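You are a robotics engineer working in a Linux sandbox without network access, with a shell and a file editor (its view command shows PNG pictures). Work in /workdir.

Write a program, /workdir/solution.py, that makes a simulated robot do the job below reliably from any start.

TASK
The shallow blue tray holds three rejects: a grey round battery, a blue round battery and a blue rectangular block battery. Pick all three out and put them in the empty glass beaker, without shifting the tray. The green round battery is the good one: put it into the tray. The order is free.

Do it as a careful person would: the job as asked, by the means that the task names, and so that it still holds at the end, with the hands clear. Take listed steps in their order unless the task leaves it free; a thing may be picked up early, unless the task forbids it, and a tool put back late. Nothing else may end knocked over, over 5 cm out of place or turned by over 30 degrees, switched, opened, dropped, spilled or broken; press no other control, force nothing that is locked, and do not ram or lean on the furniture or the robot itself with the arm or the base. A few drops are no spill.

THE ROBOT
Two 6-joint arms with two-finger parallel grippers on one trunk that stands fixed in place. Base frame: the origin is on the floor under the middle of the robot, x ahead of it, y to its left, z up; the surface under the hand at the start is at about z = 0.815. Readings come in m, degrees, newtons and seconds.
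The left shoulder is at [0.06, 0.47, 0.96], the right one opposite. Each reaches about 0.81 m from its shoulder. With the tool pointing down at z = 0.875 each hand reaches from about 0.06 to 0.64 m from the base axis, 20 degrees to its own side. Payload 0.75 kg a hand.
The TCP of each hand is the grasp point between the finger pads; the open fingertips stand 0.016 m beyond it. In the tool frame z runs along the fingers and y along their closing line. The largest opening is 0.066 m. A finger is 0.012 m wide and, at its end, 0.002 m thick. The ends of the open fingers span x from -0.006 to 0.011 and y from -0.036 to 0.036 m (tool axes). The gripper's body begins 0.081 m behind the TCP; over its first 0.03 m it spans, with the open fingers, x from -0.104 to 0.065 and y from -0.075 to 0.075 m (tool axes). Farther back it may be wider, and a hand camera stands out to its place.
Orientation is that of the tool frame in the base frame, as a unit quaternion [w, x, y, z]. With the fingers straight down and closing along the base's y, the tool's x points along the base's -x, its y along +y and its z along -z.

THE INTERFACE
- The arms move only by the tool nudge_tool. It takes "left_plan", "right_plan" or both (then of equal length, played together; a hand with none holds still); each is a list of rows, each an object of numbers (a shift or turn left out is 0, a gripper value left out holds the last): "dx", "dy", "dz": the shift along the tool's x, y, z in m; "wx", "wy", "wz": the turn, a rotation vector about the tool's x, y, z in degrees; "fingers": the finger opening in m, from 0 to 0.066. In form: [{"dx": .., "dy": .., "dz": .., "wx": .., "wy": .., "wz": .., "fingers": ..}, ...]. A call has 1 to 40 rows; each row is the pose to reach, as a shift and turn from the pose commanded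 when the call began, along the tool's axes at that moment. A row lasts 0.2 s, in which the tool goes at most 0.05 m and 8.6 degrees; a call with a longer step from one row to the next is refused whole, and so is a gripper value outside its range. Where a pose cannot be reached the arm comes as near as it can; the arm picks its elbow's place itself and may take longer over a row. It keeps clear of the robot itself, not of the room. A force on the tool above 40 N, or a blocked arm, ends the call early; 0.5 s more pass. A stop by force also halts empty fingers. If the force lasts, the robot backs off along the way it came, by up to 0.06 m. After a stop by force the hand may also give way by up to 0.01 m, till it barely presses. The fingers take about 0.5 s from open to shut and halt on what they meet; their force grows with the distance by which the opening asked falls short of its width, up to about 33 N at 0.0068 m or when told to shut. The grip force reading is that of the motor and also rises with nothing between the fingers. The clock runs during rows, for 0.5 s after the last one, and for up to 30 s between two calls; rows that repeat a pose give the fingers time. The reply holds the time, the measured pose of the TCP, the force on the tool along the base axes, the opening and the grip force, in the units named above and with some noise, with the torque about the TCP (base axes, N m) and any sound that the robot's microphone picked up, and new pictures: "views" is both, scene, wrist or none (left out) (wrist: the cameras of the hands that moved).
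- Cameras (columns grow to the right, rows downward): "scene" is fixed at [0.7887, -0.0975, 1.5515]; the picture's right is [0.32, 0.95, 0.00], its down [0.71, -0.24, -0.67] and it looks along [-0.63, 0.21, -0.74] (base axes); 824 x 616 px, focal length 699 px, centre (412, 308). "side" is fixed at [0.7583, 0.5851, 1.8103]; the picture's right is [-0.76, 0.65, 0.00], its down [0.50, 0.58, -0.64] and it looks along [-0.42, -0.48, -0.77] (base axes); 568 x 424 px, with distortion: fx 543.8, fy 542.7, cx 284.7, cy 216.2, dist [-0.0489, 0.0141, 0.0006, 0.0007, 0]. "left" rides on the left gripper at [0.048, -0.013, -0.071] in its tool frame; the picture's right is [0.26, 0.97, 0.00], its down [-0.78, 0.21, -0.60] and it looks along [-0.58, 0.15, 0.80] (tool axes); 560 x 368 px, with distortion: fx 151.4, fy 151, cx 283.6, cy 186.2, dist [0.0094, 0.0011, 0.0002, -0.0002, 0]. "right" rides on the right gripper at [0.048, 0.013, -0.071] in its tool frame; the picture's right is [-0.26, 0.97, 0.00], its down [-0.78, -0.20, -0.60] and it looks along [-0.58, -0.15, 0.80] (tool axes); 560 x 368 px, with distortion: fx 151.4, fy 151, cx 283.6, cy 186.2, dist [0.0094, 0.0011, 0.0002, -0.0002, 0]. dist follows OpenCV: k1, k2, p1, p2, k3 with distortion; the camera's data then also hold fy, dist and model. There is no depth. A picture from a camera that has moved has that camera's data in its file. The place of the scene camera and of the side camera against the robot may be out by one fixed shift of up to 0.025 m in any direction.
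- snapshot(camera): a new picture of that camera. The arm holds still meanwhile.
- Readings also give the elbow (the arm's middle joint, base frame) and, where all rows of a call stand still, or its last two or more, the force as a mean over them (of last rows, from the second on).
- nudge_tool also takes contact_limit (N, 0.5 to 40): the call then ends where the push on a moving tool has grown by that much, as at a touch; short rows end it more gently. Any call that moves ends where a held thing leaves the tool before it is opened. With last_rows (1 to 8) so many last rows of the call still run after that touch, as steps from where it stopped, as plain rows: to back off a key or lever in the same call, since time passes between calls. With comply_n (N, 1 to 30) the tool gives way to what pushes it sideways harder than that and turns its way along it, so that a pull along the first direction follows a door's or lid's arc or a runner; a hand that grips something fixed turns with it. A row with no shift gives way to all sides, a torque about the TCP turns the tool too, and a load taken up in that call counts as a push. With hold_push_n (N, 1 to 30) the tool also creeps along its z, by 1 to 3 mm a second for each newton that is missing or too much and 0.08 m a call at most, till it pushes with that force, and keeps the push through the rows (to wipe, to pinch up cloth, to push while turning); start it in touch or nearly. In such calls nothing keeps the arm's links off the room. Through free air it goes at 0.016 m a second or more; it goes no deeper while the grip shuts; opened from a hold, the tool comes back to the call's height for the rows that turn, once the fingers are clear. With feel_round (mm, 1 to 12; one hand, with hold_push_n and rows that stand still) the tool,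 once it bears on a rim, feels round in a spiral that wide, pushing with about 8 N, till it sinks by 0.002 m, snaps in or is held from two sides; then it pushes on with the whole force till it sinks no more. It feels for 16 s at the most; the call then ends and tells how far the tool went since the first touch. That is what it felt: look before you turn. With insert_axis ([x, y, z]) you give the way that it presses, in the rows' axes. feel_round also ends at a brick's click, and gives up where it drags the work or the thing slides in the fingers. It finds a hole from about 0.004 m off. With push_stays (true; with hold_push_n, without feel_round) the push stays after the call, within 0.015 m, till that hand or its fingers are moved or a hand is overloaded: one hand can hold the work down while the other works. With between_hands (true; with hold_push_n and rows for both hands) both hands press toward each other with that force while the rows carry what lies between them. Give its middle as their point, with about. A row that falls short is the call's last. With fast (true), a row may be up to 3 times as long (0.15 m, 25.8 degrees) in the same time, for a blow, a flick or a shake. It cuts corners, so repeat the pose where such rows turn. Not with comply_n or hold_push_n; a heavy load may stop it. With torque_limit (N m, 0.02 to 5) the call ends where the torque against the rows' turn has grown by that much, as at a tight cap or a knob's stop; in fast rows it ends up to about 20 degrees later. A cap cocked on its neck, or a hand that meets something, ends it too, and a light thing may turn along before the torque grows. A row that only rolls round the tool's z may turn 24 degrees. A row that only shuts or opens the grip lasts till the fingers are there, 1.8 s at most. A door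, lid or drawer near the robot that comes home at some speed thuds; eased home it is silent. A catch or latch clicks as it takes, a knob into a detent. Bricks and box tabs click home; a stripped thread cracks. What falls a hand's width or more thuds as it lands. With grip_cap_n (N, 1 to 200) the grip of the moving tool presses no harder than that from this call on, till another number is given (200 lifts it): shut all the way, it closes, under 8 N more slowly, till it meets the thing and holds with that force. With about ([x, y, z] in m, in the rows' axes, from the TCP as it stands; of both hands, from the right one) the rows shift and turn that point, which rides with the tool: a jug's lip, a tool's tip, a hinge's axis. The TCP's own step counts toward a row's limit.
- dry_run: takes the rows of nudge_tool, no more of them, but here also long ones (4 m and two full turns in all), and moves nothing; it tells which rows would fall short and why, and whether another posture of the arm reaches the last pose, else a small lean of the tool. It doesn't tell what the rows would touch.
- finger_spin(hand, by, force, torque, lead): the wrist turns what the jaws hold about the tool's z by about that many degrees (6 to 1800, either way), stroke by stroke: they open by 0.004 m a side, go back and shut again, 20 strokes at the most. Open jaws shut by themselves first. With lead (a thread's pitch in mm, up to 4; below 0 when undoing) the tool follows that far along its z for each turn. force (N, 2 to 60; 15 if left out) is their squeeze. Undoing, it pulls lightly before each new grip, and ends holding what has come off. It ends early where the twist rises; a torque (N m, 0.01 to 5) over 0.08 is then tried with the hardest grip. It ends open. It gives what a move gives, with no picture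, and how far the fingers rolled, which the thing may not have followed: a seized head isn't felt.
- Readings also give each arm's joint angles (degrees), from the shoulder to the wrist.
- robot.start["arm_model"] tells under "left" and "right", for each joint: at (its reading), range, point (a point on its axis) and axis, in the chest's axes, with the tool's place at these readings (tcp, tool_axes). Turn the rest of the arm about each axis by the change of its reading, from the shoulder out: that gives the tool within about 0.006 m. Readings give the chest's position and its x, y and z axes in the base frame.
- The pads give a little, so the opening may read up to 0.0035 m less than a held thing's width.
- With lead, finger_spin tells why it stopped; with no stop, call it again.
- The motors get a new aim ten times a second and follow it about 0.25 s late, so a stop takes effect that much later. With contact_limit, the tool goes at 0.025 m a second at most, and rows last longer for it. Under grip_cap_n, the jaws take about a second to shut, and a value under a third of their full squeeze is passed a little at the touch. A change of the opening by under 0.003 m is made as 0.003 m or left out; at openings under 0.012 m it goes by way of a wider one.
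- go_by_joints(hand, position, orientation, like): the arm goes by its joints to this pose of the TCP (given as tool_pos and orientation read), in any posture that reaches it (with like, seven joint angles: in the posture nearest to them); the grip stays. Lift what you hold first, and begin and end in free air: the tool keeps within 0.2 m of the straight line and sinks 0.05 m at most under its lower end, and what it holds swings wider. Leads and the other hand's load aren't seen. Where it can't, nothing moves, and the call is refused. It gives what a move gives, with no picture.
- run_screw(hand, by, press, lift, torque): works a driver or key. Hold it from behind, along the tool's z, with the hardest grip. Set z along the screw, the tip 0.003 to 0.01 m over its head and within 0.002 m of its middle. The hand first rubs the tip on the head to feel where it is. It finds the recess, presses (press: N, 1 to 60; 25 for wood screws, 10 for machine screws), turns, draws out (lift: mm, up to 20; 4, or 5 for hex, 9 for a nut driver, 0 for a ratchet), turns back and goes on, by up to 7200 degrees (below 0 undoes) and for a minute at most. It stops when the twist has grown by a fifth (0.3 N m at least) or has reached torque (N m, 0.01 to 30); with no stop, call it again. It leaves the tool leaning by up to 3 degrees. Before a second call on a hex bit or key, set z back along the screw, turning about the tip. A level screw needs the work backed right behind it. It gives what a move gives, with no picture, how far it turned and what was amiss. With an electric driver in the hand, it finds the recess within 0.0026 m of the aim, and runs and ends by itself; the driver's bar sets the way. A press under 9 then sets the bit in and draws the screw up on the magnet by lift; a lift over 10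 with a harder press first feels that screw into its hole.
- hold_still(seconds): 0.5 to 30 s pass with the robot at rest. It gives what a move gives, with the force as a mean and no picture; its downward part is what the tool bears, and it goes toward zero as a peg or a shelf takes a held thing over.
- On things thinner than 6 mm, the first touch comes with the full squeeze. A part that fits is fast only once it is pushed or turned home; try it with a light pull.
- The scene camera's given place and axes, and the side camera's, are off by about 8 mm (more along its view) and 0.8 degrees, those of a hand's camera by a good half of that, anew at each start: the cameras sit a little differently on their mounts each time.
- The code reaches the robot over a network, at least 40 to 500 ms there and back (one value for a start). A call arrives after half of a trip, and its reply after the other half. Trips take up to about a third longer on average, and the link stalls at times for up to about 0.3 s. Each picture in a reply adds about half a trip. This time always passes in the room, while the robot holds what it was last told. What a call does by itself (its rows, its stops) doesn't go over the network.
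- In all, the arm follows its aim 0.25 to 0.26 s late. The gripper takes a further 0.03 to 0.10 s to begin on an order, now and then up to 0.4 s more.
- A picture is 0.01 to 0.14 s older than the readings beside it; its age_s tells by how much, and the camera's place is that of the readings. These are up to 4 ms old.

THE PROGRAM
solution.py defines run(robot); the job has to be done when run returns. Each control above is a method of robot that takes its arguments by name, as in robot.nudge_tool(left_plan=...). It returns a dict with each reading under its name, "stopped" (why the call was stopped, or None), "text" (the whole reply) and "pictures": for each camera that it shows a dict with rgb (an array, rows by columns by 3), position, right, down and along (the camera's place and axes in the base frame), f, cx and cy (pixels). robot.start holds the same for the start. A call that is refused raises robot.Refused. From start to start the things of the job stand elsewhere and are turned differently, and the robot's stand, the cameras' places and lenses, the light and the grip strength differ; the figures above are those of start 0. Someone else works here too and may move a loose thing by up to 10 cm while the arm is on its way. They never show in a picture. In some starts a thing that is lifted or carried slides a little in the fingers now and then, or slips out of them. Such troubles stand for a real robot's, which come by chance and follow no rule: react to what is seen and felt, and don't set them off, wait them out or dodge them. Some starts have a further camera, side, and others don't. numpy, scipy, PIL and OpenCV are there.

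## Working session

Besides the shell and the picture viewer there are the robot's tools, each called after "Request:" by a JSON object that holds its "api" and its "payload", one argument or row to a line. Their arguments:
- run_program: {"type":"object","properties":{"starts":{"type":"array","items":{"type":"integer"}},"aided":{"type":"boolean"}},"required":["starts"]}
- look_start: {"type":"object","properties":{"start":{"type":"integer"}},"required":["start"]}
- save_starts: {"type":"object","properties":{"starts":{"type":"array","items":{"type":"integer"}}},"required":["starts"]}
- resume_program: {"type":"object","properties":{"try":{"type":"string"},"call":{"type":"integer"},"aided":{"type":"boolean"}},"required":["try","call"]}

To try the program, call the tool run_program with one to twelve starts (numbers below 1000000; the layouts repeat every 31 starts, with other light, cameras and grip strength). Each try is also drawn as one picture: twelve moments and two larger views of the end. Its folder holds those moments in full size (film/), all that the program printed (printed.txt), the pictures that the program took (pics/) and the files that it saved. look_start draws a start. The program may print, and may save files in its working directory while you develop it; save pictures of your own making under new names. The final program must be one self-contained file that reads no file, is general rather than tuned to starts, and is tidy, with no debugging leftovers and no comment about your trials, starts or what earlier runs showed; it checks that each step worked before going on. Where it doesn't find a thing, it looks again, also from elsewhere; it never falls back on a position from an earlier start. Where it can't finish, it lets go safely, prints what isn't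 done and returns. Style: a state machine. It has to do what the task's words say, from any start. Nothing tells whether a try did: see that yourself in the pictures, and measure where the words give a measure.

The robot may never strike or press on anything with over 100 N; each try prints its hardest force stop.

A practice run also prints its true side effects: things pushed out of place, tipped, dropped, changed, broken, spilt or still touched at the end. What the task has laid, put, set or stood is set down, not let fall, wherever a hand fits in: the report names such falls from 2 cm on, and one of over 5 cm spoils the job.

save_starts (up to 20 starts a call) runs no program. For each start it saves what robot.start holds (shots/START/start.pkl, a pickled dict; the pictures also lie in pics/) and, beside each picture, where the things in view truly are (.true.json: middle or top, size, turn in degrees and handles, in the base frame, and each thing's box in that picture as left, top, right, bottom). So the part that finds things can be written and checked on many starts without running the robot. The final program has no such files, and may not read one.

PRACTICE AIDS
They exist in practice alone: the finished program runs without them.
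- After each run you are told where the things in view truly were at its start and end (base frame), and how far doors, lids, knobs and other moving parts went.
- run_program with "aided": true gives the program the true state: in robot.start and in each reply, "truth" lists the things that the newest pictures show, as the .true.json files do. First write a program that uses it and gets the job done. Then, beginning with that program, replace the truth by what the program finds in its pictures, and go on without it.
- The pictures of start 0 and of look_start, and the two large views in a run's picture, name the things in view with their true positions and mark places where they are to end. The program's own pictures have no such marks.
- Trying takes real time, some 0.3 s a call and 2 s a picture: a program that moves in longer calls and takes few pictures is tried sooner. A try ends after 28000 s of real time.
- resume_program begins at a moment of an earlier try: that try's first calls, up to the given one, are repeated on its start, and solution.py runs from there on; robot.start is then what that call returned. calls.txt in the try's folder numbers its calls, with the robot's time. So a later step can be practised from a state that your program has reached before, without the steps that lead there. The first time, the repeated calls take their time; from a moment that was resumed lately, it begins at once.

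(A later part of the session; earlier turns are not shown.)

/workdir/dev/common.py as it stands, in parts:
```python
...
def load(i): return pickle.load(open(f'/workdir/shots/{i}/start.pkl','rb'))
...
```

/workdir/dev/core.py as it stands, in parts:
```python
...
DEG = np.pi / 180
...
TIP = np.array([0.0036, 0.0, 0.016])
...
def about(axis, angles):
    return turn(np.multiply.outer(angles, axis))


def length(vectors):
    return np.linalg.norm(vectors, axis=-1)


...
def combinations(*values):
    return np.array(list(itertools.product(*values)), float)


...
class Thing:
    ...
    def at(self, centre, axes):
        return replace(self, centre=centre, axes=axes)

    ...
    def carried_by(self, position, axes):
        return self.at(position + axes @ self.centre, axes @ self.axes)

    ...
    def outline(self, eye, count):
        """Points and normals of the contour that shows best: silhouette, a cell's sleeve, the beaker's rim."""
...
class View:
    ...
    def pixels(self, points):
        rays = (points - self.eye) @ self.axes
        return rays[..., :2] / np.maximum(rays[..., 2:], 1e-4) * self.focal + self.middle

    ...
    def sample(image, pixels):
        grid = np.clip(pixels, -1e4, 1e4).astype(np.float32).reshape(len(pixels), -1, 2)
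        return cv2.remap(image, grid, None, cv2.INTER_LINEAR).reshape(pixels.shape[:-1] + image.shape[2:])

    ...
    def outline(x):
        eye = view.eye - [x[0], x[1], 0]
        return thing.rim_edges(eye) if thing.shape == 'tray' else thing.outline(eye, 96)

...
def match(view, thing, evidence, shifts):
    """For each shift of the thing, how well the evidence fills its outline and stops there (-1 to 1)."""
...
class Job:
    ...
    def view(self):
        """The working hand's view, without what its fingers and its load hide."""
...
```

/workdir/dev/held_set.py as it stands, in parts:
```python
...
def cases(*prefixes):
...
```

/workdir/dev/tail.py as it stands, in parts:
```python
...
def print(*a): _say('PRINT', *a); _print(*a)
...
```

```bash
cd /workdir/dev; cat src/d_arm.py src/e_plan.py
```

```text
# ---------------------------------------------------------------- the arms

SHOULDER, ELBOW = 1, 2
STRETCH = 0.592
CRUISE = TABLE + 0.165
JOINT_LOW = np.array([-170, -95, 10, -110, 15, -165]) * DEG
JOINT_HIGH = np.array([170, 66, 170, 110, 120, 165]) * DEG
USUAL_LAG = np.array([[-0.12, -2.2, -0.8, -0.15, -0.18, -0.2], [0.12, -0.4, -0.15, 0.12, 0.18, 0.15]]) * DEG
LAG_RANGE = np.array([0.6, 2.5, 1.2, 0.6, 0.9, 0.8]) * DEG
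GRIP_FORCE = 18
LAST_BIT = 0.012


class Interrupted(Exception):
    """A move ended before its last row."""


class Arm:
    """One arm. Poses are those of the real hand: the readings, corrected by what its camera has shown.

    A joint stops short of its aim by friction and sag. That lag is kept for either way of turning,
    measured anew after each move and added to the next aim.
    """

    def __init__(self, robot, name):
        self.robot, self.name = robot, name
        model, chest = robot.start['arm_model'][name], np.array(robot.start['chest position'])
        points = np.array(model['point'])
        upper = points[3] - points[1]
        self.base = chest + points[1]
        self.upper, self.fore, self.hand = length(np.array([upper, points[5] - points[3], model['tcp'] - points[5]]))
        self.crook = np.arctan2(upper @ np.cross(model['axis'][1], Z), upper[2]) - model['at'][1] * DEG
        self.mount = nominal_mount(name)
        self.skew = np.zeros(3)
        self.lag = USUAL_LAG.copy()
        self.rising = np.zeros(6, int)
        self.held = None
        self.parked = False
        self.note(robot.start)
        self.aim = self.q.copy()

    def forward(self, q):
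        upper, fore = q[1] + self.crook, q[1] + q[2]
        wrist = (self.upper * np.array([np.sin(upper), 0, np.cos(upper)])
                 + self.fore * np.array([np.sin(fore), 0, np.cos(fore)]))
        waist = about(Z, q[0])
        axes = waist @ about(Y, fore) @ Rotation.from_euler('ZYZ', q[3:]).as_matrix()
        return self.base + waist @ wrist + self.hand * axes[:, 2], axes

    def inverse(self, position, axes):
        wrist = position - self.hand * axes[..., 2] - self.base
        span = length(wrist)
        waist = np.arctan2(wrist[..., 1], wrist[..., 0])
        polar = np.arccos(wrist[..., 2] / span)
        excess = self.upper ** 2 - self.fore ** 2
        shoulder = polar - np.arccos(np.clip((span ** 2 + excess) / (2 * self.upper * span), -1, 1)) - self.crook
        fore = polar + np.arccos(np.clip((span ** 2 - excess) / (2 * self.fore * span), -1, 1))
        rest = about(Y, -fore) @ about(Z, -waist) @ axes
        return np.stack([waist, shoulder, fore - shoulder, np.arctan2(rest[..., 1, 2], rest[..., 0, 2]),
                         np.arccos(np.clip(rest[..., 2, 2], -1, 1)), np.arctan2(rest[..., 2, 1], -rest[..., 2, 0])], -1)

    @property
    def tilt(self):
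        return turn([self.skew[1], self.skew[2], 0])

    def pose(self, q=None):
        position, axes = self.forward(self.q if q is None else q)
        return position + self.skew[0] * Z, self.tilt @ axes

    def tip(self, q=None):
        position, axes = self.pose(q)
        return position + axes @ TIP

    @property
    def radius(self):
        return length((self.tip() - self.base)[:2])

    def joints(self, position, axes):
        return self.inverse(position - self.skew[0] * Z, self.tilt.T @ axes)

    def to_wrist(self, position, axes):
        return position - self.skew[0] * Z - self.hand * axes[..., 2] @ self.tilt - self.base

    def within_reach(self, position, axes):
        """The position, drawn level toward the shoulder as far as it takes to reach it."""
        wrist = self.to_wrist(position, axes)
        level = wrist * [1, 1, 0]
        beyond = length(level) - np.sqrt(np.maximum(STRETCH ** 2 - wrist[..., 2] ** 2, 0))
        return position - unit(level) * np.maximum(beyond, 0)[..., None]

    def strain(self, position, axes):
        """A cost for poses near the end of the reach or of a joint's range; infinite beyond."""
        q, span = self.joints(position, axes), length(self.to_wrist(position, axes))
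        room = np.minimum(q - JOINT_LOW, JOINT_HIGH - q)
        cost = (np.maximum(span - 0.57, 0) / 0.012) ** 2 + np.sum(np.maximum(1 - room[..., 3:] / (20 * DEG), 0) ** 2, -1)
        return np.where((span < STRETCH - 0.002) & (room.min(-1) > 0), cost + (q[..., 5] / (150 * DEG)) ** 2, np.inf)

    def with_fixed_elbow(self, q, position, axes):
        """Joints near q that put the fingertips where that pose has them; the tool may lean a little."""
        free = [0, 1, 3, 4, 5]

        def miss(joints):
            return np.r_[position + axes @ TIP - self.tip(joints), 0.005 * turn_vector(axes @ self.pose(joints)[1].T)]

        q = q.copy()
        for _ in range(4):
            error = miss(q)
            slopes = np.stack([(error - miss(q + 1e-5 * np.eye(6)[k])) / 1e-5 for k in free], 1)
            q[free] += np.linalg.lstsq(slopes, error, rcond=None)[0]
        return q

    def note(self, reply):
        w, x, y, z = reply[self.name + '_orientation']
        self.q = self.inverse(np.array(reply[self.name + '_tool_pos']), Rotation.from_quat([x, y, z, w]).as_matrix())
        self.opening = reply[self.name + '_grip_width']
        self.reply = reply

    def send(self, aims, **options):
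        """Play aims, given as joint angles, as rows of nudge_tool."""
        fingers = {'fingers': float(options.pop('fingers'))} if 'fingers' in options else {}
        self.parked = False
        for first in range(0, len(aims), 40):
            start, start_axes = self.forward(self.aim)
            rows = []
            for aim in aims[first:first + 40]:
                position, axes = self.forward(aim)
                values = np.r_[(position - start) @ start_axes, turn_vector(start_axes.T @ axes) / DEG]
                rows.append(dict(zip(('dx', 'dy', 'dz', 'wx', 'wy', 'wz'), map(float, values)), **fingers))
            self.note(self.robot.nudge_tool(**{self.name + '_plan': rows}, **options))
            self.aim = aim
            if self.reply['stopped']:
                raise Interrupted(self.reply['stopped'])

    def follow(self, path, **options):
        """Bring the joints themselves along the path, and come to rest."""
        aims, aim, last = [], self.aim, self.q
        for q in path:
            moves = np.abs(q - last) > 0.03 * DEG
            self.rising = np.where(moves, q > last, self.rising)
            last = np.where(moves, q, last)
            following = np.where(moves, q + self.lag[self.rising, range(6)], aim)
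            count = self.rows_between(aim, following, 0.045, 8 * DEG)
            aims += list(np.linspace(aim, following, count + 1)[1:])
            aim = following
        self.send(aims + [aim] * 2, **options)
        self.lag[self.rising, range(6)] = self.aim - self.q
        self.lag = np.clip(self.lag, USUAL_LAG - LAG_RANGE, USUAL_LAG + LAG_RANGE)

    def rows_between(self, a, b, shift, angle):
        (start, start_axes), (end, end_axes) = self.forward(a), self.forward(b)
        turned = max(length(turn_vector(start_axes.T @ end_axes)), np.abs(b - a).max() / 2)
        return int(max(length(end - start) / shift, turned / angle)) + 1

    def column(self, q):
        """Joints on the way from q straight up to cruising height."""
        position, axes = self.pose(q)
        rise = CRUISE - self.tip(q)[2]
        steps = np.linspace(0, rise, int(rise / 0.02) + 2) if rise > 0.003 else [0]
        return [self.joints(self.within_reach(position + step * Z, axes), axes) for step in steps]

    def crossing(self, a, b):
        """Joints on a straight way from a to b that starts and ends softly."""
        start, end = self.pose(a)[0], self.pose(b)[0]
        path = []
        for phase in np.linspace(0, np.pi, self.rows_between(a, b, 0.022, 4.5 * DEG) + 2)[1:]:
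            share = (1 - np.cos(phase)) / 2
            axes = self.pose(a + share * (b - a))[1]
            path.append(self.joints(self.within_reach(start + share * (end - start), axes), axes))
        return path

    def travel(self, position, axes, **options):
        """Go up, across above everything of the job, and down to the pose. The fingers move only once they are up."""
        up = self.column(self.q)
        if len(up) > 1:
            self.follow(up[1:])
        if self.tip(self.aim - USUAL_LAG[self.rising, range(6)])[2] > self.tip()[2] + 0.008:
            self.restate(self.aim)
        self.lag = USUAL_LAG.copy()
        down = self.column(self.joints(self.within_reach(position, axes), axes))[::-1]
        self.follow(self.crossing(self.q, down[0]) + down[1:], **options)

    def restate(self, aim):
        """Give the aim outright. Rows only count from the last aim, which the robot changes when it gives way."""
        position, axes = self.forward(aim)
        x, y, z, w = Rotation.from_matrix(axes).as_quat().tolist()
        self.note(self.robot.go_by_joints(hand=self.name, position=position.tolist(), orientation=[w, x, y, z],
                                          like=self.reply[self.name + '_joint angles']))
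        self.aim = aim
        self.rising = (self.aim - self.q > USUAL_LAG.mean(0)).astype(int)

    def creep(self, position, axes, rise, **options):
        """A short, exact move to that far above the pose, from where sink() leads to it.

        The elbow keeps still, so that its play stays out of it.
        """
        arc = min(rise, LAST_BIT)
        goal = self.with_fixed_elbow(self.q, position + (rise - arc) * Z, axes)
        goal[SHOULDER] -= arc / self.radius
        self.follow(np.linspace(self.q, goal, self.rows_between(self.q, goal, 0.005, 2 * DEG) + 1)[1:], **options)

    def line_up(self, position, axes):
        """Whether the shoulder alone would bring the fingertips to that pose; if not, turn the other joints to suit."""
        goal = self.with_fixed_elbow(self.q, position, axes)
        goal[SHOULDER] = self.q[SHOULDER]
        if length(self.tip(goal) - self.tip()) < 0.0022:
            return True
        self.follow([goal])
        return False

    def sink(self, height):
        """Lower the fingertips to that height by the shoulder alone, in steps that make up for its sticking.

        Returns how far above it they have ended, which is more than a little only if they stand on something.
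        """
        down = np.eye(6)[SHOULDER] / self.radius
        aim = self.aim.copy()
        aim[SHOULDER] = max(aim[SHOULDER], self.q[SHOULDER] + self.lag[1, SHOULDER])
        left, owed = self.tip()[2] - height, 0
        while left > 0.0016:
            if owed > 0.013:
                self.send([aim - owed * down] * 2)
                break
            step = max(left - owed - 0.005, 0.0015)
            aim = aim + step * down
            self.send([aim] * 2)
            sunk = left - (self.tip()[2] - height)
            left, owed = left - sunk, max(owed + step - sunk, 0)
        return left

    def lift_off(self):
        """Start upward by the shoulder alone, so that nothing is dragged while its friction turns round."""
        height, aim = self.tip()[2], self.aim.copy()
        aim[SHOULDER] = min(aim[SHOULDER], self.q[SHOULDER] + 0.8 * self.lag[0, SHOULDER])
        for _ in range(6):
            aim = aim - 0.7 * DEG * np.eye(6)[SHOULDER]
            self.send(list(np.linspace(self.aim, aim, 4)[1:]))
            if self.tip()[2] > height + 0.003:
                break
        self.rising[SHOULDER] = 0
        self.lag[0, SHOULDER] = self.aim[SHOULDER] - self.q[SHOULDER]

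    def set_fingers(self, opening, rows=4, **options):
        self.send([self.aim] * rows, fingers=np.clip(opening, 0, MAX_OPENING), grip_cap_n=GRIP_FORCE, **options)

    def look(self):
        """The view of the hand's camera, without what the fingers hide."""
        picture = (self.reply.get('pictures') or {}).get(self.name) or self.picture()
        position, axes = self.pose()
        view = View(picture, position + axes @ self.mount[0], axes @ self.mount[1], position)
        hide_fingers(view, position, axes, self.opening)
        return view

    def picture(self):
        return self.robot.snapshot(camera=self.name)['pictures'][self.name]

    def adjust(self, view, skew):
        view.correct(skew)
        self.skew = self.skew + skew

    @property
    def rest_place(self):
        return np.array([0.28, 0.9 * self.base[1], TABLE + 0.27])

    def park(self):
        if not self.parked:
            self.travel(self.rest_place, DOWN)
            self.parked = True

    def regain(self):
        """Get clear of the table and give the arm a known aim, when its aim is not known."""
        position, axes = self.pose()
        if position[2] < CRUISE:
            lifted = self.within_reach(np.r_[position[:2], CRUISE + 0.04], axes)
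            rows = [dict(zip(('dx', 'dy', 'dz'), map(float, share * (lifted - position) @ axes)))
                    for share in np.linspace(0, 1, 11)[1:]]
            self.note(self.robot.nudge_tool(**{self.name + '_plan': rows}))
            position, axes = self.pose()
        self.restate(self.joints(self.within_reach(position + 0.03 * Z, axes), axes))


# ---------------------------------------------------------------- choosing poses

BODY = (((-0.039, -0.075, -0.112), (0.030, 0.075, -0.076)),
        ((0.030, -0.026, -0.100), (0.066, 0.026, -0.072)),
        ((-0.105, -0.027, -0.145), (-0.039, 0.027, -0.100)),
        ((-0.030, -0.030, -0.230), (0.030, 0.030, -0.112)))
TRAY_CLEARANCE = 0.0032
DEEPEST_PINCH = 0.020


@dataclass
class Plan:
    arm: Arm
    position: np.ndarray
    axes: np.ndarray
    opening: float
    cost: float


def tool_axes(heading, pitch, roll):
    """Tool down and closing across the heading, its tip swung along the heading, then rolled about it."""
    return about(Z, heading) @ about(X, roll) @ about(Y, -pitch) @ DOWN


def box_skin(low, high):
    ticks = [np.linspace(a, b, int((b - a) / 0.02) + 2) for a, b in zip(low, high)]
    points = combinations(*ticks)
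    return points[(np.isclose(points, low) | np.isclose(points, high)).any(1)]


BODY_POINTS = np.vstack([box_skin(*box) for box in BODY])


def finger_points(opening):
    heights = 0.016 - np.array([0, 3, 6, 10, 14, 18, 22, 27, 33, 40, 48, 57, 66, 82]) / 1000
    table = np.array(FINGER)[::-1]
    sections = np.array([np.interp(heights, table[:, 0], column) for column in table.T]).T
    return np.vstack([finger_corners(opening, side, sections) for side in (-1, 1)])


def tip_corners(opening):
    return np.vstack([finger_corners(opening, side, FINGER[:1]) for side in (-1, 1)])


def lowest(points, axes):
    """How high above the TCP the lowest of these points of the tool is."""
    return (axes[..., 2, :] @ points.T).min(-1)


def crowding(gap, wanted):
    """A cost for a gap narrower than wanted; infinite where hardly any is left."""
    return np.where(gap < 0.25 * wanted, np.inf, 10 * np.maximum(1 - gap / wanted, 0) ** 2)


def best_plan(arm, positions, axes, costs, opening, things, held=None, into=None):
    """The cheapest pose that the arm can come down to from cruising height without touching the things."""
    costs = costs + arm.strain(positions, axes)
    order = np.argsort(costs)[:np.isfinite(costs).sum()]
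    slim = finger_points(opening)
    if held is not None:
        slim = np.vstack([slim, held.world(held.corners())])
    points = np.vstack([slim, BODY_POINTS])
    best = None
    for first in range(0, len(order), 32):
        batch = order[first:first + 32]
        if best is not None and costs[batch[0]] >= best.cost:
            break
        turned = points @ axes[batch].transpose(0, 2, 1)
        cloud = np.stack([arm.within_reach(positions[batch] + rise * Z, axes[batch])[:, None] + turned
                          for rise in (0, 0.04, 0.08)], 1)
        total = costs[batch] + crowding(cloud[:, 0, len(slim):, 2].min(1) - TABLE, 0.05)
        for thing in things:
            if thing.shape == 'beaker' and thing is not into:
                total += crowding(thing.distance(cloud).min((1, 2)), 0.025)
            elif length(thing.centre - positions[batch[0]]) < 0.2:
                wanted = 0.009 if thing is into else 0.004
                total += crowding(thing.distance(cloud[:, 0]).min(1), wanted)
        k = total.argmin()
        if total[k] < (np.inf if best is None else best.cost):
            best = Plan(arm, positions[batch[k]], axes[batch[k]], opening, total[k])
    return best


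def pinches(battery):
    """Headings along which the battery can be pinched, each with its width."""
    if battery.shape == 'cell':
        across = [(np.cross(Z, battery.axes[:, 0]), battery.half[1])]
    else:
        across = [(axis, half) for axis, half in zip(battery.axes.T, battery.half) if abs(axis[2]) < 0.5 and half < 0.015]
    return [(np.arctan2(-side * axis[0], side * axis[1]), 2 * half) for axis, half in across for side in (1, -1)]


def grasp_position(battery, axes, opening):
    """Where the TCP goes so that the pads meet the battery's middle, or its upper part if it is tall."""
    low = max(battery.bottom + TRAY_CLEARANCE * battery.on_tray_floor, battery.top - DEEPEST_PINCH)
    height = low - lowest(tip_corners(opening - 0.007), axes)
    tip = axes @ TIP
    back = (max(battery.centre[2], low + 0.008 * (battery.shape == 'block')) - height - tip[..., 2]) / axes[..., 2, 2]
    position = battery.centre - tip - axes[..., 2] * back[..., None]
    position[..., 2] = height
    return position


def plan_grasp(arm, battery, pitch, things):
    round_one = battery.shape == 'cell'
    options = combinations(np.arange(-15, 16, 5), np.arange(-15, 16, 7.5))
    costs = np.sum((options / ([8, 10] if round_one else [5, 7])) ** 2, 1) + (pitch / (28 * DEG)) ** 2
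    roll, twist = options.T * DEG
    plans = []
    for heading, width in pinches(battery):
        opening = width + (0.013 if round_one else 0.020)
        axes = tool_axes(heading + twist, pitch, roll)
        plans.append(best_plan(arm, grasp_position(battery, axes, opening), axes, costs + 50 * width, opening, things))
    return cheapest(plans)


def cheapest(plans):
    return min(filter(None, plans), key=lambda plan: plan.cost, default=None)


def as_held(battery, position, axes):
    """The battery in the tool frame once the fingers, closing at that pose, have squared and centred it."""
    held = battery.seen_from(position, axes)
    if held.shape == 'cell':
        along = unit(held.axes[:, 0] * [1, 0, 1])
        squared = np.array([along, Y, np.cross(along, Y)]).T
    else:
        across = held.axes[:, np.abs(held.axes[1]).argmax()]
        squared = turn(np.cross(across * np.sign(across[1]), Y)) @ held.axes
    return held.at(held.centre * [1, 0, 1], squared)


def width_of(held):
    return 2 * np.abs(held.axes[1]) @ held.half


def plan_drop(arm, held, beaker, things):
    """A pose that holds the battery as deep in the beaker as there is room for."""
    heading, pitch, roll, depth = combinations(np.arange(0, 360, 20) * DEG, np.arange(-40, 41, 10) * DEG,
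                                               np.arange(-30, 31, 10) * DEG, [0.028, 0.022, 0.016, 0.010, 0.004]).T
    axes = tool_axes(heading, pitch, roll)
    positions = np.r_[beaker.centre[:2], beaker.top] - depth[:, None] * Z - axes @ held.centre
    turned = arm.joints(positions, axes)[:, 5] - arm.q[5]
    costs = ((pitch / (35 * DEG)) ** 2 + (roll / (20 * DEG)) ** 2 + ((0.028 - depth) / 0.014) ** 2
             + (turned / (150 * DEG)) ** 2)
    return best_plan(arm, positions, axes, costs, width_of(held) + 0.006, things, held, beaker)


def set_down_position(held, axes, spot):
    """Where the TCP goes so that battery and fingertips end just above the spot."""
    points = np.vstack([tip_corners(width_of(held) + 0.006), held.world(held.corners())])
    position = spot - axes @ held.centre
    position[..., 2] = spot[..., 2] + TRAY_CLEARANCE - lowest(points, axes)
    return position


def plan_set_down(arm, held, spots, spot_costs, things, into=None):
    """A pose that lays the battery level on one of the spots."""
    along = held.axes[:, 0] if held.shape == 'cell' else held.axes[:, np.abs(held.axes[0]).argmax()]
    heading, slant, roll, index = combinations(np.arange(0, 360, 15) * DEG, np.array([-8, 0, 8]) * DEG,
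                                               np.arange(-16, 17, 8) * DEG, range(len(spots))).T
    index = index.astype(int)
    axes = tool_axes(heading, np.arctan(-along[2] / along[0]) + slant, roll)
    costs = (slant / (5 * DEG)) ** 2 + (roll / (10 * DEG)) ** 2 + spot_costs[index]
    return best_plan(arm, set_down_position(held, axes, spots[index]), axes, costs, width_of(held) + 0.006,
                     things, held, into)


def others(world, name):
    return [thing for thing in world.values() if thing.name != name]


def plan_delivery(arm, held, world):
    things = others(world, held.name)
    if held.name != GOOD:
        return plan_drop(arm, held, world['beaker'], things)
    tray = world['tray']
    spots = combinations([-0.008, 0, 0.008], [-0.03, -0.015, 0, 0.015, 0.03], [TRAY_FLOOR - tray.half[2]])
    return plan_set_down(arm, held, tray.world(spots), (length(spots[:, :2]) / 0.03) ** 2, things, tray)


def plan_move(arms, battery, world, deliver=plan_delivery):
    """The best grasp of the battery from which it can also be delivered; its cost covers both."""
    things = others(world, battery.name)
    grasps = [plan_grasp(arm, battery, pitch, things) for arm in arms for pitch in np.arange(-48, 49, 6) * DEG]
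    best = None
    for grasp in sorted(filter(None, grasps), key=lambda plan: plan.cost):
        if best is not None and grasp.cost >= best.cost:
            break
        delivery = deliver(grasp.arm, as_held(battery, grasp.position, grasp.axes), world)
        if delivery is not None:
            best = cheapest([best, replace(grasp, cost=grasp.cost + delivery.cost)])
    return best


def plan_look(arms, point, distance):
    """A pose, at cruising height or above, with the point in the free part of the hand's picture."""
    heading, pitch, roll = combinations(np.arange(-90, 91, 15) * DEG, np.arange(-20, 61, 10) * DEG,
                                        np.arange(-20, 21, 10) * DEG).T
    axes = tool_axes(heading, pitch, roll)
    sight = axes @ unit(np.array([-0.1, 0, 1]))
    eyes = point - sight * np.maximum(distance, (CRUISE + 0.09 - point[2]) / -sight[:, 2])[:, None]
    costs = (np.arccos(-sight[:, 2]) / (20 * DEG)) ** 2 + (roll / (20 * DEG)) ** 2
    return cheapest(best_plan(arm, eyes - axes @ arm.mount[0], axes, costs + 0.3 * arm.parked, MAX_OPENING, [])
                    for arm in arms)
```

```bash
cd /workdir/dev; cat tail.py build.py rep.py held_set.py ed.py; ls /workdir /workdir/dev
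```

```text
# ======== dev logging (not in the final program)
import pickle as _pk, time as _tm, traceback as _tb
_LOG, _TXT = [], []
class _Spy:
    def __init__(s, r): s._r = r; s.start = r.start; s.Refused = r.Refused; _LOG.append(('start', r.start, None)); s.t = 0
    def __getattr__(s, n):
        f = getattr(s._r, n)
        def call(**k):
            r = f(**k); s.t = r.get('t', s.t); _LOG.append((n, r, {a: b for a, b in k.items() if not a.endswith('plan')})); return r
        return call
def _say(*a): _TXT.append(f'[{len(_LOG)-1}] ' + ' '.join(map(str, a)))
def _mm(v): return np.round(np.asarray(v) * 1000, 1)
def _wrap(owner, name, after):
    f = getattr(owner, name) if not isinstance(owner, dict) else owner[name]
    def g(*a, **k):
        r = f(*a, **k); after(r, *a, **k); return r
    if isinstance(owner, dict): owner[name] = g
    else: setattr(owner, name, g)
def _yaw(t): return round(float(np.degrees(np.arctan2(t.axes[1, 0], t.axes[0, 0]))), 1)
def _truth(name):
    for _, r, _k in _LOG[::-1]:
        t = r.get('truth')
        if t:
            t = t.get('things', t) if isinstance(t, dict) else t
            return [x for x in t if 'centre' in x and name in x['name']]
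    return []
for _s in State:
    if _s is not State.DONE:
        _wrap(Job, _s.name.lower(), lambda r, j, _s=_s: _say('==', _s.name, '->', r.name, j.arm.name, j.battery, 't', round(j.robot.t), 'w', j.arm.opening,
              '' if _s.name not in ('CHOOSE', 'CARRY') or not j.plan else f'cost {j.plan.cost:.1f} lean {np.degrees(np.arccos(-j.plan.axes[2,2])):.0f} roll {np.degrees(np.arcsin(j.plan.axes[2,1])):.0f}',
              '' if _s.name not in ('GRASP', 'RELEASE', 'VERIFY') else [(x['name'][:7], x['centre']) for n in ('tray', 'beaker') for x in _truth(n)]))
_wrap(globals(), 'refine', lambda r, v, t, sp: _say('  refine', t.name, _mm(r[0].centre), _yaw(r[0]), 'moved', _mm(r[0].centre - t.centre)[:2], 'skew', np.round(r[1] * [1000, 57.3, 57.3], 1), 'share', round(r[2], 2)))
_wrap(Job, 'accept', lambda r, j, v, t, sc, l: _say('  accept', t.name, round(float(sc), 2), r, 'armskew', np.round(j.arm.skew * [1000, 57.3, 57.3], 1)))
_wrap(globals(), 'follow_held', lambda r, v, h, p, a: _say('  held', 'NONE' if r is None else (_mm(r.centre).tolist(), 'was', _mm(h.centre).tolist(), 'turn', round(float(np.degrees(turn_vector(r.axes @ h.axes.T)[1])), 1))))
_wrap(globals(), 'calibrate_mount', lambda r, p, h: _say('  mount', h, _mm(r[0] - nominal_mount(h)[0]), round(r[2], 2)))
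_wrap(Arm, 'creep', lambda r, a, p, ax, rise, **k: _say('  creep', rise, 'off', _mm(a.tip() - p - ax @ TIP), 'lean', round(float(np.degrees(length(turn_vector(ax.T @ a.pose()[1])))), 1), 'lag', np.round((a.aim - a.q) / DEG, 2), a.rising))
_LAST = []
_wrap(Arm, 'line_up', lambda r, a, p, ax: (_LAST.append(p + ax @ TIP), _say('  line_up', r, 'off', _mm(a.tip() - p - ax @ TIP), 'lag', np.round((a.aim - a.q) / DEG, 2), a.rising)))
_wrap(Arm, 'sink', lambda r, a, h: _say('  sink left', _mm(r), 'off', _mm(a.tip() - _LAST[-1]) if _LAST else None, 'lag', np.round(a.lag[:, 1] / DEG, 2), 'STUCK' if r > 0.0016 else ''))
_wrap(Arm, 'travel', lambda r, a, p, ax, **k: _say('  travel', a.name, _mm(p).round(), 'miss', _mm(a.pose()[0] - p), 'lag', np.round((a.aim - a.q) / DEG, 2), a.rising))
_wrap(Arm, 'lift_off', lambda r, a: _say('  lift lag', np.round((a.aim - a.q) / DEG, 2)))
_wrap(Arm, 'restate', lambda r, a, aim: _say('  restate', a.name, np.round((a.aim - a.q) / DEG, 2)))
_LOOKS = []
_wrap(Job, 'view', lambda r, j: _LOOKS.append((len(_LOG) - 1, j.arm.name, j.arm.mount, j.arm.skew.copy(), j.arm.pose(), j.arm.opening,
      {n: (t.centre, t.axes) for n, t in j.world.items()}, None if j.arm.held is None else (j.arm.held.name, j.arm.held.centre, j.arm.held.axes))))
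_print = print
def print(*a): _say('PRINT', *a); _print(*a)
_run = run
def run(robot):
    np.set_printoptions(suppress=True, linewidth=200)
    spy = _Spy(robot)
    try: _run(spy)
    except Exception: print(_tb.format_exc())
    open('trace.txt', 'w').write('\n'.join(_TXT) + '\n'); _pk.dump(_LOG, open('log.pkl', 'wb')); _pk.dump(_LOOKS, open('looks.pkl', 'wb'))
import glob,sys
core=''.join(open(f).read() for f in sorted(glob.glob('/workdir/dev/src/*.py')))
core=core.rstrip('\n')+'\n'
open('/workdir/dev/core.py','w').write(core)
if len(sys.argv)>1:
    tail='' if sys.argv[1]=='final' else open('/workdir/dev/'+sys.argv[1]).read()
    open('/workdir/solution.py','w').write(core+tail)
# short report of runs: python rep.py 011
import sys,glob,re,pickle,numpy as np
np.set_printoptions(suppress=True,precision=0,linewidth=200)
def tr(r):
    t=r.get('truth') or []; t=t.get('things',t) if isinstance(t,dict) else t
    return [x for x in t if 'centre' in x]
for d in sorted(sum((glob.glob(f'/workdir/runs/{a}*') for a in sys.argv[1:]),[]),key=lambda d:(d.split('_')[0],int(d.split('start')[1]))):
    try: log=pickle.load(open(d+'/log.pkl','rb'))
    except Exception as e: print(d,'no log'); continue
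    T=open(d+'/trace.txt').read().split('\n')
    out=[]
    for name,short in (('battery tray','tray'),('lab beaker','beaker')):
        last=None
        for i,(n,r,k) in enumerate(log):
            c=[np.array(x['centre'])*1000 for x in tr(r) if x['name']==name]
            if c:
                if last is not None and np.linalg.norm(c[0]-last)>(0.5 if short=='tray' else 2.5): out.append(f'{short}@{i}{c[0]-last}')
                last=c[0]
    plans=[re.sub(r'.*APPROACH (\w)\w+ (\w+).*cost ([\d.]+) lean (\d+) roll (-?\d+).*',r'\1:\2 \3/\4/\5',l) for l in T if 'CHOOSE -> APPROACH' in l]
    drops=[re.sub(r'.*cost ([\d.]+) lean (\d+) roll (-?\d+).*',r'\1/\2',l) for l in T if 'CARRY -> RELEASE' in l]
    held=[l.split(']')[0][1:]+':'+str(np.array(eval(l.split('held ')[1])[0])-eval(l.split('held ')[1])[2])+str(round(eval(l.split('held ')[1])[4])) for l in T if '  held' in l and (lambda h:np.linalg.norm(np.array(h[0])-h[2])>3 or abs(h[4])>10)(eval(l.split('held ')[1]))]
    stops=[l.split(']')[0][1:]+':'+l.split()[3] for l in T if 'STUCK' in l]
    stops+=['restate@'+l.split(']')[0][1:] for l in T[8:] if '  restate' in l]+['low@'+l.split(']')[0][1:]+':'+l.split()[3] for l in T if 'sink left' in l and float(l.split()[3])<-1.2]
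    print(d.split('/')[-1],len(log),'|',', '.join(plans),'| drops',*drops)
    if out or held or stops: print('     ',*out,*(['held']+held if held else []),*(['stops']+stops if stops else []))
    for l in T:
        if 'PRINT' in l and 'Done: the three' not in l: print('      ',l[:150].replace('PRINT ',''))
# collect (grasp view, later views, held-as-grasped) from logged runs
from lib import *
def cases(*prefixes):
    for d in sorted(sum((glob.glob(f'/workdir/runs/{a}*') for a in prefixes),[])):
        run=d.split('/')[-1]; log=runlog(run); LL=looks(run); last=cur=None
        for L in LL:
            idx,hand,mount,skew,pose,opening,world,held=L
            if held is None: last=L; cur=None; continue
            if cur is None:
                k=[i for i in range(last[0],idx) if log[i][2] and log[i][2].get('grip_cap_n') and log[i][2].get('views')][-1]
                r=log[k][1]; R=q2R(r[hand+'_orientation']); pos=np.array(r[hand+'_tool_pos'])+last[3][0]*C.Z; ax=C.turn([*last[3][1:],0])@R
                v0=mkview(log,(k,hand,mount,last[3],(pos,ax),r[hand+'_grip_width'],None,None))
                name=held[0]; th=C.MODELS[name].at(*last[6][name]); vl=mkview(log,last)
                if th.on_tray_floor:
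                    _,sk,_=C.refine(vl,C.MODELS['tray'].at(*last[6]['tray']),np.array([.0005,.003,.003])); vl.correct(sk); th=C.refine(vl,th,np.zeros(3))[0]
                else:
                    th,sk,_=C.refine(vl,th,np.array([.002,0,0])); pos=pos+sk[0]*C.Z; v0.correct(sk)
                cur=C.as_held(th,pos,ax)
                yield run,k,True,v0,(pos,ax),cur
            yield run,idx,False,mkview(log,L),pose,cur
def sub(path, old, new, count=1):
    p='/workdir/dev/'+path; s=open(p).read()
    assert s.count(old)>=1, ('missing', old[:60])
    assert count!=1 or s.count(old)==1, ('ambiguous', old[:60])
    open(p,'w').write(s.replace(old,new))
def between(path, a, b, new):
    p='/workdir/dev/'+path; s=open(p).read()
    i=s.index(a); j=s.index(b,i) if b else len(s)
    open(p,'w').write(s[:i]+new+s[j:])
/workdir:
dev
out
pics
runs
shots
solution.py
start0

/workdir/dev:
build.py
col.py
common.py
core.py
ed.py
err.pkl
err.py
fing.pkl
fing.py
fing2.py
fing3.py
fric.pkl
fric.py
held_set.py
kin.py
kin2.py
lib.py
looks.py
p1.py
p2.py
p3.py
p4.py
p5.py
probe_fine.py
probe_lib.py
probe_touch.py
rep.py
seg.py
shape.py
src
src_011
summ.py
summ2.py
t3.py
t4.py
t5.py
t6.py
t7.py
t_b.py
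t_c.py
t_h.py
t_h2.py
t_held.py
t_lag.py
t_plan.py
t_q.py
t_red.py
t_scene.py
t_scene2.py
t_slide.py
tail.py
tau.py
tray1.py
wv.py
```

```bash
cd /workdir/dev; cat lib.py t_h2.py; ls /workdir/runs | tr '\n' ' '; df -h /workdir | tail -1
```

```text
from common import *; import core as C
np.set_printoptions(suppress=True,precision=1,linewidth=200)
def looks(run): return pickle.load(open(glob.glob(f'/workdir/runs/{run}*/looks.pkl')[0],'rb'))
def tr(r):
    t=r['truth']; t=t.get('things',t) if isinstance(t,dict) else t
    return [x for x in t if 'centre' in x]
def mkview(log,L):
    idx,hand,mount,skew,(pos,ax),opening,world,held=L
    v=C.View(log[idx][1]['pictures'][hand],pos+ax@mount[0],ax@mount[1],pos); C.hide_fingers(v,pos,ax,opening); return v
def img(v,s=1): 
    im=(np.clip(v.rgb[:,:,::-1]*0.85,0,1)**0.8*255).astype(np.uint8)
    return cv2.resize(im,None,fx=s,fy=s,interpolation=cv2.INTER_CUBIC) if s!=1 else im.copy()
def crop(v,pt,r=60,s=4,things=(),im=None):
    u=v.pixels(np.array(pt)[None])[0].round().astype(int)
    M=np.array([[s,0,(r-u[0])*s],[0,s,(r-u[1])*s]],float)
    im=cv2.warpAffine(img(v) if im is None else im,M,(2*r*s,2*r*s),flags=cv2.INTER_CUBIC)
    for t,c in things:
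        for p in v.pixels(t.outline(v.eye,48)[0]):
            q=M@np.r_[p,1]
            if abs(q).max()<5000: cv2.circle(im,(int(q[0]*8),int(q[1]*8)),8,c,-1,cv2.LINE_AA,3)
    return im
def ev(v,c): return cv2.cvtColor(((v.evidence(c)*v.clear+1)*127).astype(np.uint8),cv2.COLOR_GRAY2BGR)
def label(im,t): cv2.putText(im,str(t),(4,16),0,0.55,(0,255,255),2); return im
from held_set import *
ims=[]
want={'011_start6':(63,90),'013_start11':(102,),'016_start30':(22,43,66,157),'011_start4':(20,94),'013_start2':(21,)}
for run,k,first,v,pose,held in cases(*want):
    if first: on=k in want[run]; n=0
    n+=1
    if on and n in(1,3): ims.append(label(crop(v,pose[0]+pose[1]@C.TIP,50,3,[(held.carried_by(*pose),(255,0,255))]),f'{run[4:]} {k}'))
sheet(ims,6,'../out/a.jpg',0.85)
003_start0 004_start0 005_start16 006_start16 007_start10 007_start16 007_start23 007_start25 007_start28 008_start16 009_start16 010_start0 010_start10 010_start23 010_start25 011_start0 011_start1 011_start2 011_start3 011_start4 011_start5 011_start6 011_start7 012_start1 013_start11 013_start12 013_start13 013_start2 013_start8 013_start9 014_start13 015_start2 016_start13 016_start14 016_start15 016_start17 016_start26 016_start30 /dev/vda        252G  3.3G   78G   5% /
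```

```bash
cd /workdir/dev; cat > t_h3.py <<'E'
from held_set import *
import pickle,os
from core import *
if not os.path.exists('/tmp/held.pkl'):
    pickle.dump(list(cases('011','013','016')),open('/tmp/held.pkl','wb'))
D=pickle.load(open('/tmp/held.pkl','rb'))
def fit(view, held, position, axes):
    picture, pad = np.log(view.rgb + 0.08), TIP - 0.005 * Z
    eye=(view.eye-position)@axes
    slides = np.arange(-0.016, 0.0161, 0.001)
    found = []
    for angle in np.arange(-48, 49, 8) * DEG:
        swung = held.at(pad + about(Y, angle) @ (held.centre - pad), about(Y, angle) @ held.axes)
        ways = swung.axes.T[:1] if held.shape == 'cell' else np.array([X, Z])
        shifts = combinations(*[slides[::len(ways)]] * len(ways)) @ ways
        points, normals = swung.outline(eye, 64)
        best=0
        for g in (-0.0008,0,0.0008):
            inner, outer = (view.pixels(position + (points + (g+gap) * normals + shifts[:, None]) @ axes.T) for gap in (-0.0008, 0.0008))
            step = length(view.sample(picture, inner) - view.sample(picture, outer))
            best=np.maximum(best,step)
        clear = view.sample(view.clear, inner) * view.sample(view.clear, outer) > 0.99
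        sc=np.where(clear, np.minimum(best / 0.6, 1), 0.5).mean(1)
        found += [(s,angle,sh,c) for s,sh,c in zip(sc,shifts,clear.mean(1))]
    return found
for run,k,first,v,pose,held in D:
    if first: continue
    F=fit(v,held,*pose)
    z=max((f for f in F if abs(f[1])<9*DEG and length(f[2])<0.0021),key=lambda f:f[0])
    b=max(F,key=lambda f:f[0])
    if b[0]-z[0]>0.04: print(run,k,held.name[:5],'zero %.2f (clear %.2f) best %.2f'%(z[0],z[3],b[0]),round(b[1]/DEG),b[2]*1000)
print(len(D))
E
python t_h3.py
```

```text
011_start0 102 green zero 0.72 (clear 0.56) best 0.78 32 [  4.9   0.  -12. ]
011_start2 69 blue  zero 0.78 (clear 0.64) best 0.86 40 [-3.5  0.  13.6]
011_start2 116 green zero 0.65 (clear 0.50) best 0.71 32 [  5.5   0.  -12.9]
011_start3 93 green zero 0.71 (clear 0.42) best 0.78 0 [10.   0.  -0.3]
011_start3 94 green zero 0.70 (clear 0.42) best 0.79 0 [10.   0.  -0.3]
011_start4 24 block zero 0.82 (clear 0.67) best 0.87 -24 [ 6.  0. 16.]
011_start4 25 block zero 0.83 (clear 0.69) best 0.88 -24 [ 6.  0. 16.]
011_start4 69 grey  zero 0.72 (clear 0.44) best 0.77 -16 [13.7  0.   2.9]
011_start4 70 grey  zero 0.72 (clear 0.44) best 0.77 -48 [10.8  0.  10.4]
011_start5 27 block zero 0.66 (clear 0.48) best 0.70 8 [14.  0. -6.]
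011_start5 63 grey  zero 0.71 (clear 0.50) best 0.78 -32 [13.9  0.   5.6]
011_start7 65 grey  zero 0.66 (clear 0.55) best 0.72 16 [ 7.8  0.  -6.3]
011_start7 96 green zero 0.74 (clear 0.50) best 0.85 -8 [10.5  0.   9.3]
011_start7 97 green zero 0.74 (clear 0.50) best 0.84 -8 [9.7 0.  8.6]
013_start11 106 green zero 0.73 (clear 0.50) best 0.79 8 [11.8  0.  -2. ]
013_start11 107 green zero 0.72 (clear 0.50) best 0.78 -8 [9.9 0.  1.1]
013_start12 26 block zero 0.74 (clear 0.59) best 0.78 -24 [ 8.  0. 16.]
013_start12 27 block zero 0.75 (clear 0.61) best 0.79 -8 [16.  0. -2.]
013_start13 25 block zero 0.72 (clear 0.53) best 0.76 -24 [ 6.  0. 16.]
013_start13 94 grey  zero 0.66 (clear 0.47) best 0.71 32 [ 9.6  0.  -5.5]
013_start13 123 green zero 0.78 (clear 0.59) best 0.84 -8 [10.   0.   8.3]
013_start13 124 green zero 0.78 (clear 0.59) best 0.85 0 [10.2  0.   6.3]
013_start9 29 block zero 0.76 (clear 0.61) best 0.83 -24 [ 4.  0. 14.]
013_start9 30 block zero 0.76 (clear 0.61) best 0.83 -24 [ 4.  0. 14.]
013_start9 52 blue  zero 0.69 (clear 0.56) best 0.77 0 [ 4.8  0.  -3.6]
013_start9 53 blue  zero 0.72 (clear 0.56) best 0.78 0 [ 4.8  0.  -3.6]
016_start13 91 grey  zero 0.60 (clear 0.42) best 0.67 24 [ 5.6  0.  -2.1]
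016_start13 93 grey  zero 0.63 (clear 0.42) best 0.71 32 [ 8.8  0.  -4.8]
016_start13 94 grey  zero 0.63 (clear 0.42) best 0.72 16 [13.7  0.  -3. ]
016_start13 125 green zero 0.78 (clear 0.58) best 0.83 0 [9.3 0.  5.9]
016_start13 128 green zero 0.77 (clear 0.58) best 0.84 -8 [10.6  0.   9.1]
016_start14 27 block zero 0.83 (clear 0.66) best 0.89 -32 [14.  0.  6.]
016_start14 118 green zero 0.73 (clear 0.47) best 0.79 0 [ 9.8  0.  -2. ]
016_start14 119 green zero 0.73 (clear 0.47) best 0.80 8 [10.4  0.  -3.7]
016_start15 70 grey  zero 0.71 (clear 0.50) best 0.77 -16 [13.3  0.   4.4]
016_start15 71 grey  zero 0.70 (clear 0.50) best 0.75 -32 [13.2  0.   9. ]
246
```

```bash
cd /workdir/dev; cat > t_h4.py <<'E'
from held_set import *
import pickle,os
from core import *
D=pickle.load(open('/tmp/held.pkl','rb'))
def fit(view, held, position, axes):
    pad = TIP - 0.005 * Z
    evidence=view.evidence(held.colour)*view.clear
    slides = np.arange(-0.016, 0.0161, 0.002)
    found = []
    for angle in np.arange(-48, 49, 8) * DEG:
        swung = held.at(pad + about(Y, angle) @ (held.centre - pad), about(Y, angle) @ held.axes)
        ways = swung.axes.T[:1] if held.shape == 'cell' else np.array([X, Z])
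        shifts = combinations(*[slides] * len(ways)) @ ways
        sc=match(view,swung.carried_by(position,axes),evidence,shifts@axes.T)
        found += [(s,angle,sh) for s,sh in zip(sc,shifts)]
    return found
zs={}
for run,k,first,v,pose,held in D:
    F=fit(v,held,*pose)
    z=max((f for f in F if abs(f[1])<9*DEG and length(f[2])<0.0021),key=lambda f:f[0])
    b=max(F,key=lambda f:f[0]-4*length(f[2])-0.1*abs(f[1]))
    if not first: zs.setdefault(held.name,[]).append((z[0],b[0]-z[0]))
    if b[0]-z[0]>0.05 or run=='016_start30' and k<30: print(run,k,first,held.name[:5],'zero %.2f best %.2f'%(z[0],b[0]),round(b[1]/DEG),b[2]*1000)
np.set_printoptions(precision=2)
for n,z in zs.items(): print(n,np.percentile(z,[0,10,50,90,100],axis=0).T)
E
python t_h4.py
```

```text
011_start0 26 False block zero 0.44 best 0.50 0 [-6.  0.  4.]
011_start2 67 True blue  zero 0.25 best 0.41 40 [  4.    0.  -15.5]
011_start2 69 False blue  zero 0.20 best 0.27 32 [0. 0. 0.]
011_start2 90 False grey  zero 0.25 best 0.44 0 [ 8.3  0.  -5.6]
011_start2 91 False grey  zero 0.28 best 0.45 0 [ 8.3  0.  -5.6]
011_start2 112 True green zero 0.29 best 0.47 40 [ 0.5  0.  -1.9]
011_start2 115 False green zero 0.32 best 0.44 40 [-1.6  0.   5.8]
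011_start2 116 False green zero 0.35 best 0.41 40 [0. 0. 0.]
011_start3 63 False grey  zero 0.50 best 0.56 -24 [0. 0. 0.]
011_start5 64 False grey  zero 0.45 best 0.57 0 [11.8  0.  -2.1]
011_start6 67 False grey  zero 0.46 best 0.63 -16 [ 9.9  0.  -1.3]
011_start7 65 False grey  zero 0.36 best 0.43 0 [ 5.5  0.  -2.3]
011_start7 66 False grey  zero 0.26 best 0.47 8 [10.3  0.  -6.2]
013_start11 75 False grey  zero 0.43 best 0.53 8 [12.   0.  -7.1]
013_start11 76 False grey  zero 0.37 best 0.49 0 [12.9  0.  -5.4]
013_start12 74 False grey  zero 0.57 best 0.63 0 [ 3.8  0.  -1.2]
013_start2 21 True block zero 0.66 best 0.72 -24 [ 4.  0. -2.]
013_start2 49 False blue  zero 0.16 best 0.23 0 [-5.   0.   3.4]
013_start2 50 False blue  zero 0.18 best 0.36 8 [-11.9   0.   10.7]
013_start2 82 False grey  zero 0.25 best 0.53 0 [ 9.7  0.  -7. ]
013_start2 83 False grey  zero 0.29 best 0.55 -8 [ 5.3  0.  -2.8]
013_start2 115 True green zero 0.34 best 0.42 40 [0. 0. 0.]
013_start9 26 True block zero 0.34 best 0.55 16 [-8.  0. 14.]
013_start9 29 False block zero 0.51 best 0.62 8 [-4.  0. 10.]
013_start9 30 False block zero 0.51 best 0.63 8 [-4.  0. 10.]
013_start9 50 True blue  zero 0.13 best 0.33 8 [ 8.5  0.  -8.5]
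013_start9 52 False blue  zero 0.22 best 0.29 0 [ 4.8  0.  -3.6]
013_start9 72 True grey  zero 0.34 best 0.51 16 [ 7.   0.  -7.2]
013_start9 76 False grey  zero 0.41 best 0.53 -8 [13.   0.  -5.2]
013_start9 77 False grey  zero 0.38 best 0.50 0 [13.9  0.  -7.9]
016_start13 29 False block zero 0.72 best 0.80 -8 [2. 0. 4.]
016_start13 30 False block zero 0.72 best 0.80 -8 [2. 0. 4.]
016_start13 93 False grey  zero 0.37 best 0.44 16 [ 3.9  0.  -0.9]
016_start14 79 False grey  zero 0.52 best 0.62 -32 [5.3 0.  2.8]
016_start14 80 False grey  zero 0.47 best 0.53 -16 [9.8 0.  2. ]
016_start26 22 True block zero 0.53 best 0.59 -16 [4. 0. 6.]
016_start30 22 True block zero 0.55 best 0.57 -8 [0. 0. 4.]
016_start30 26 False block zero 0.49 best 0.49 -8 [0. 0. 2.]
016_start30 27 False block zero 0.49 best 0.49 -8 [0. 0. 2.]
016_start30 70 False grey  zero 0.39 best 0.54 8 [12.   0.  -7.2]
016_start30 71 False grey  zero 0.36 best 0.53 8 [12.   0.  -7.2]
block battery [[ 0.43  0.49  0.59  0.82  0.86]
 [-0.01 -0.    0.    0.05  0.12]]
blue battery [[ 0.16  0.22  0.49  0.58  0.65]
 [-0.01 -0.    0.    0.05  0.18]]
grey battery [[ 0.25  0.31  0.49  0.61  0.65]
 [-0.01 -0.    0.03  0.17  0.28]]
green battery [[ 0.29  0.35  0.53  0.75  0.78]
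 [-0.02 -0.01  0.    0.03  0.11]]
```

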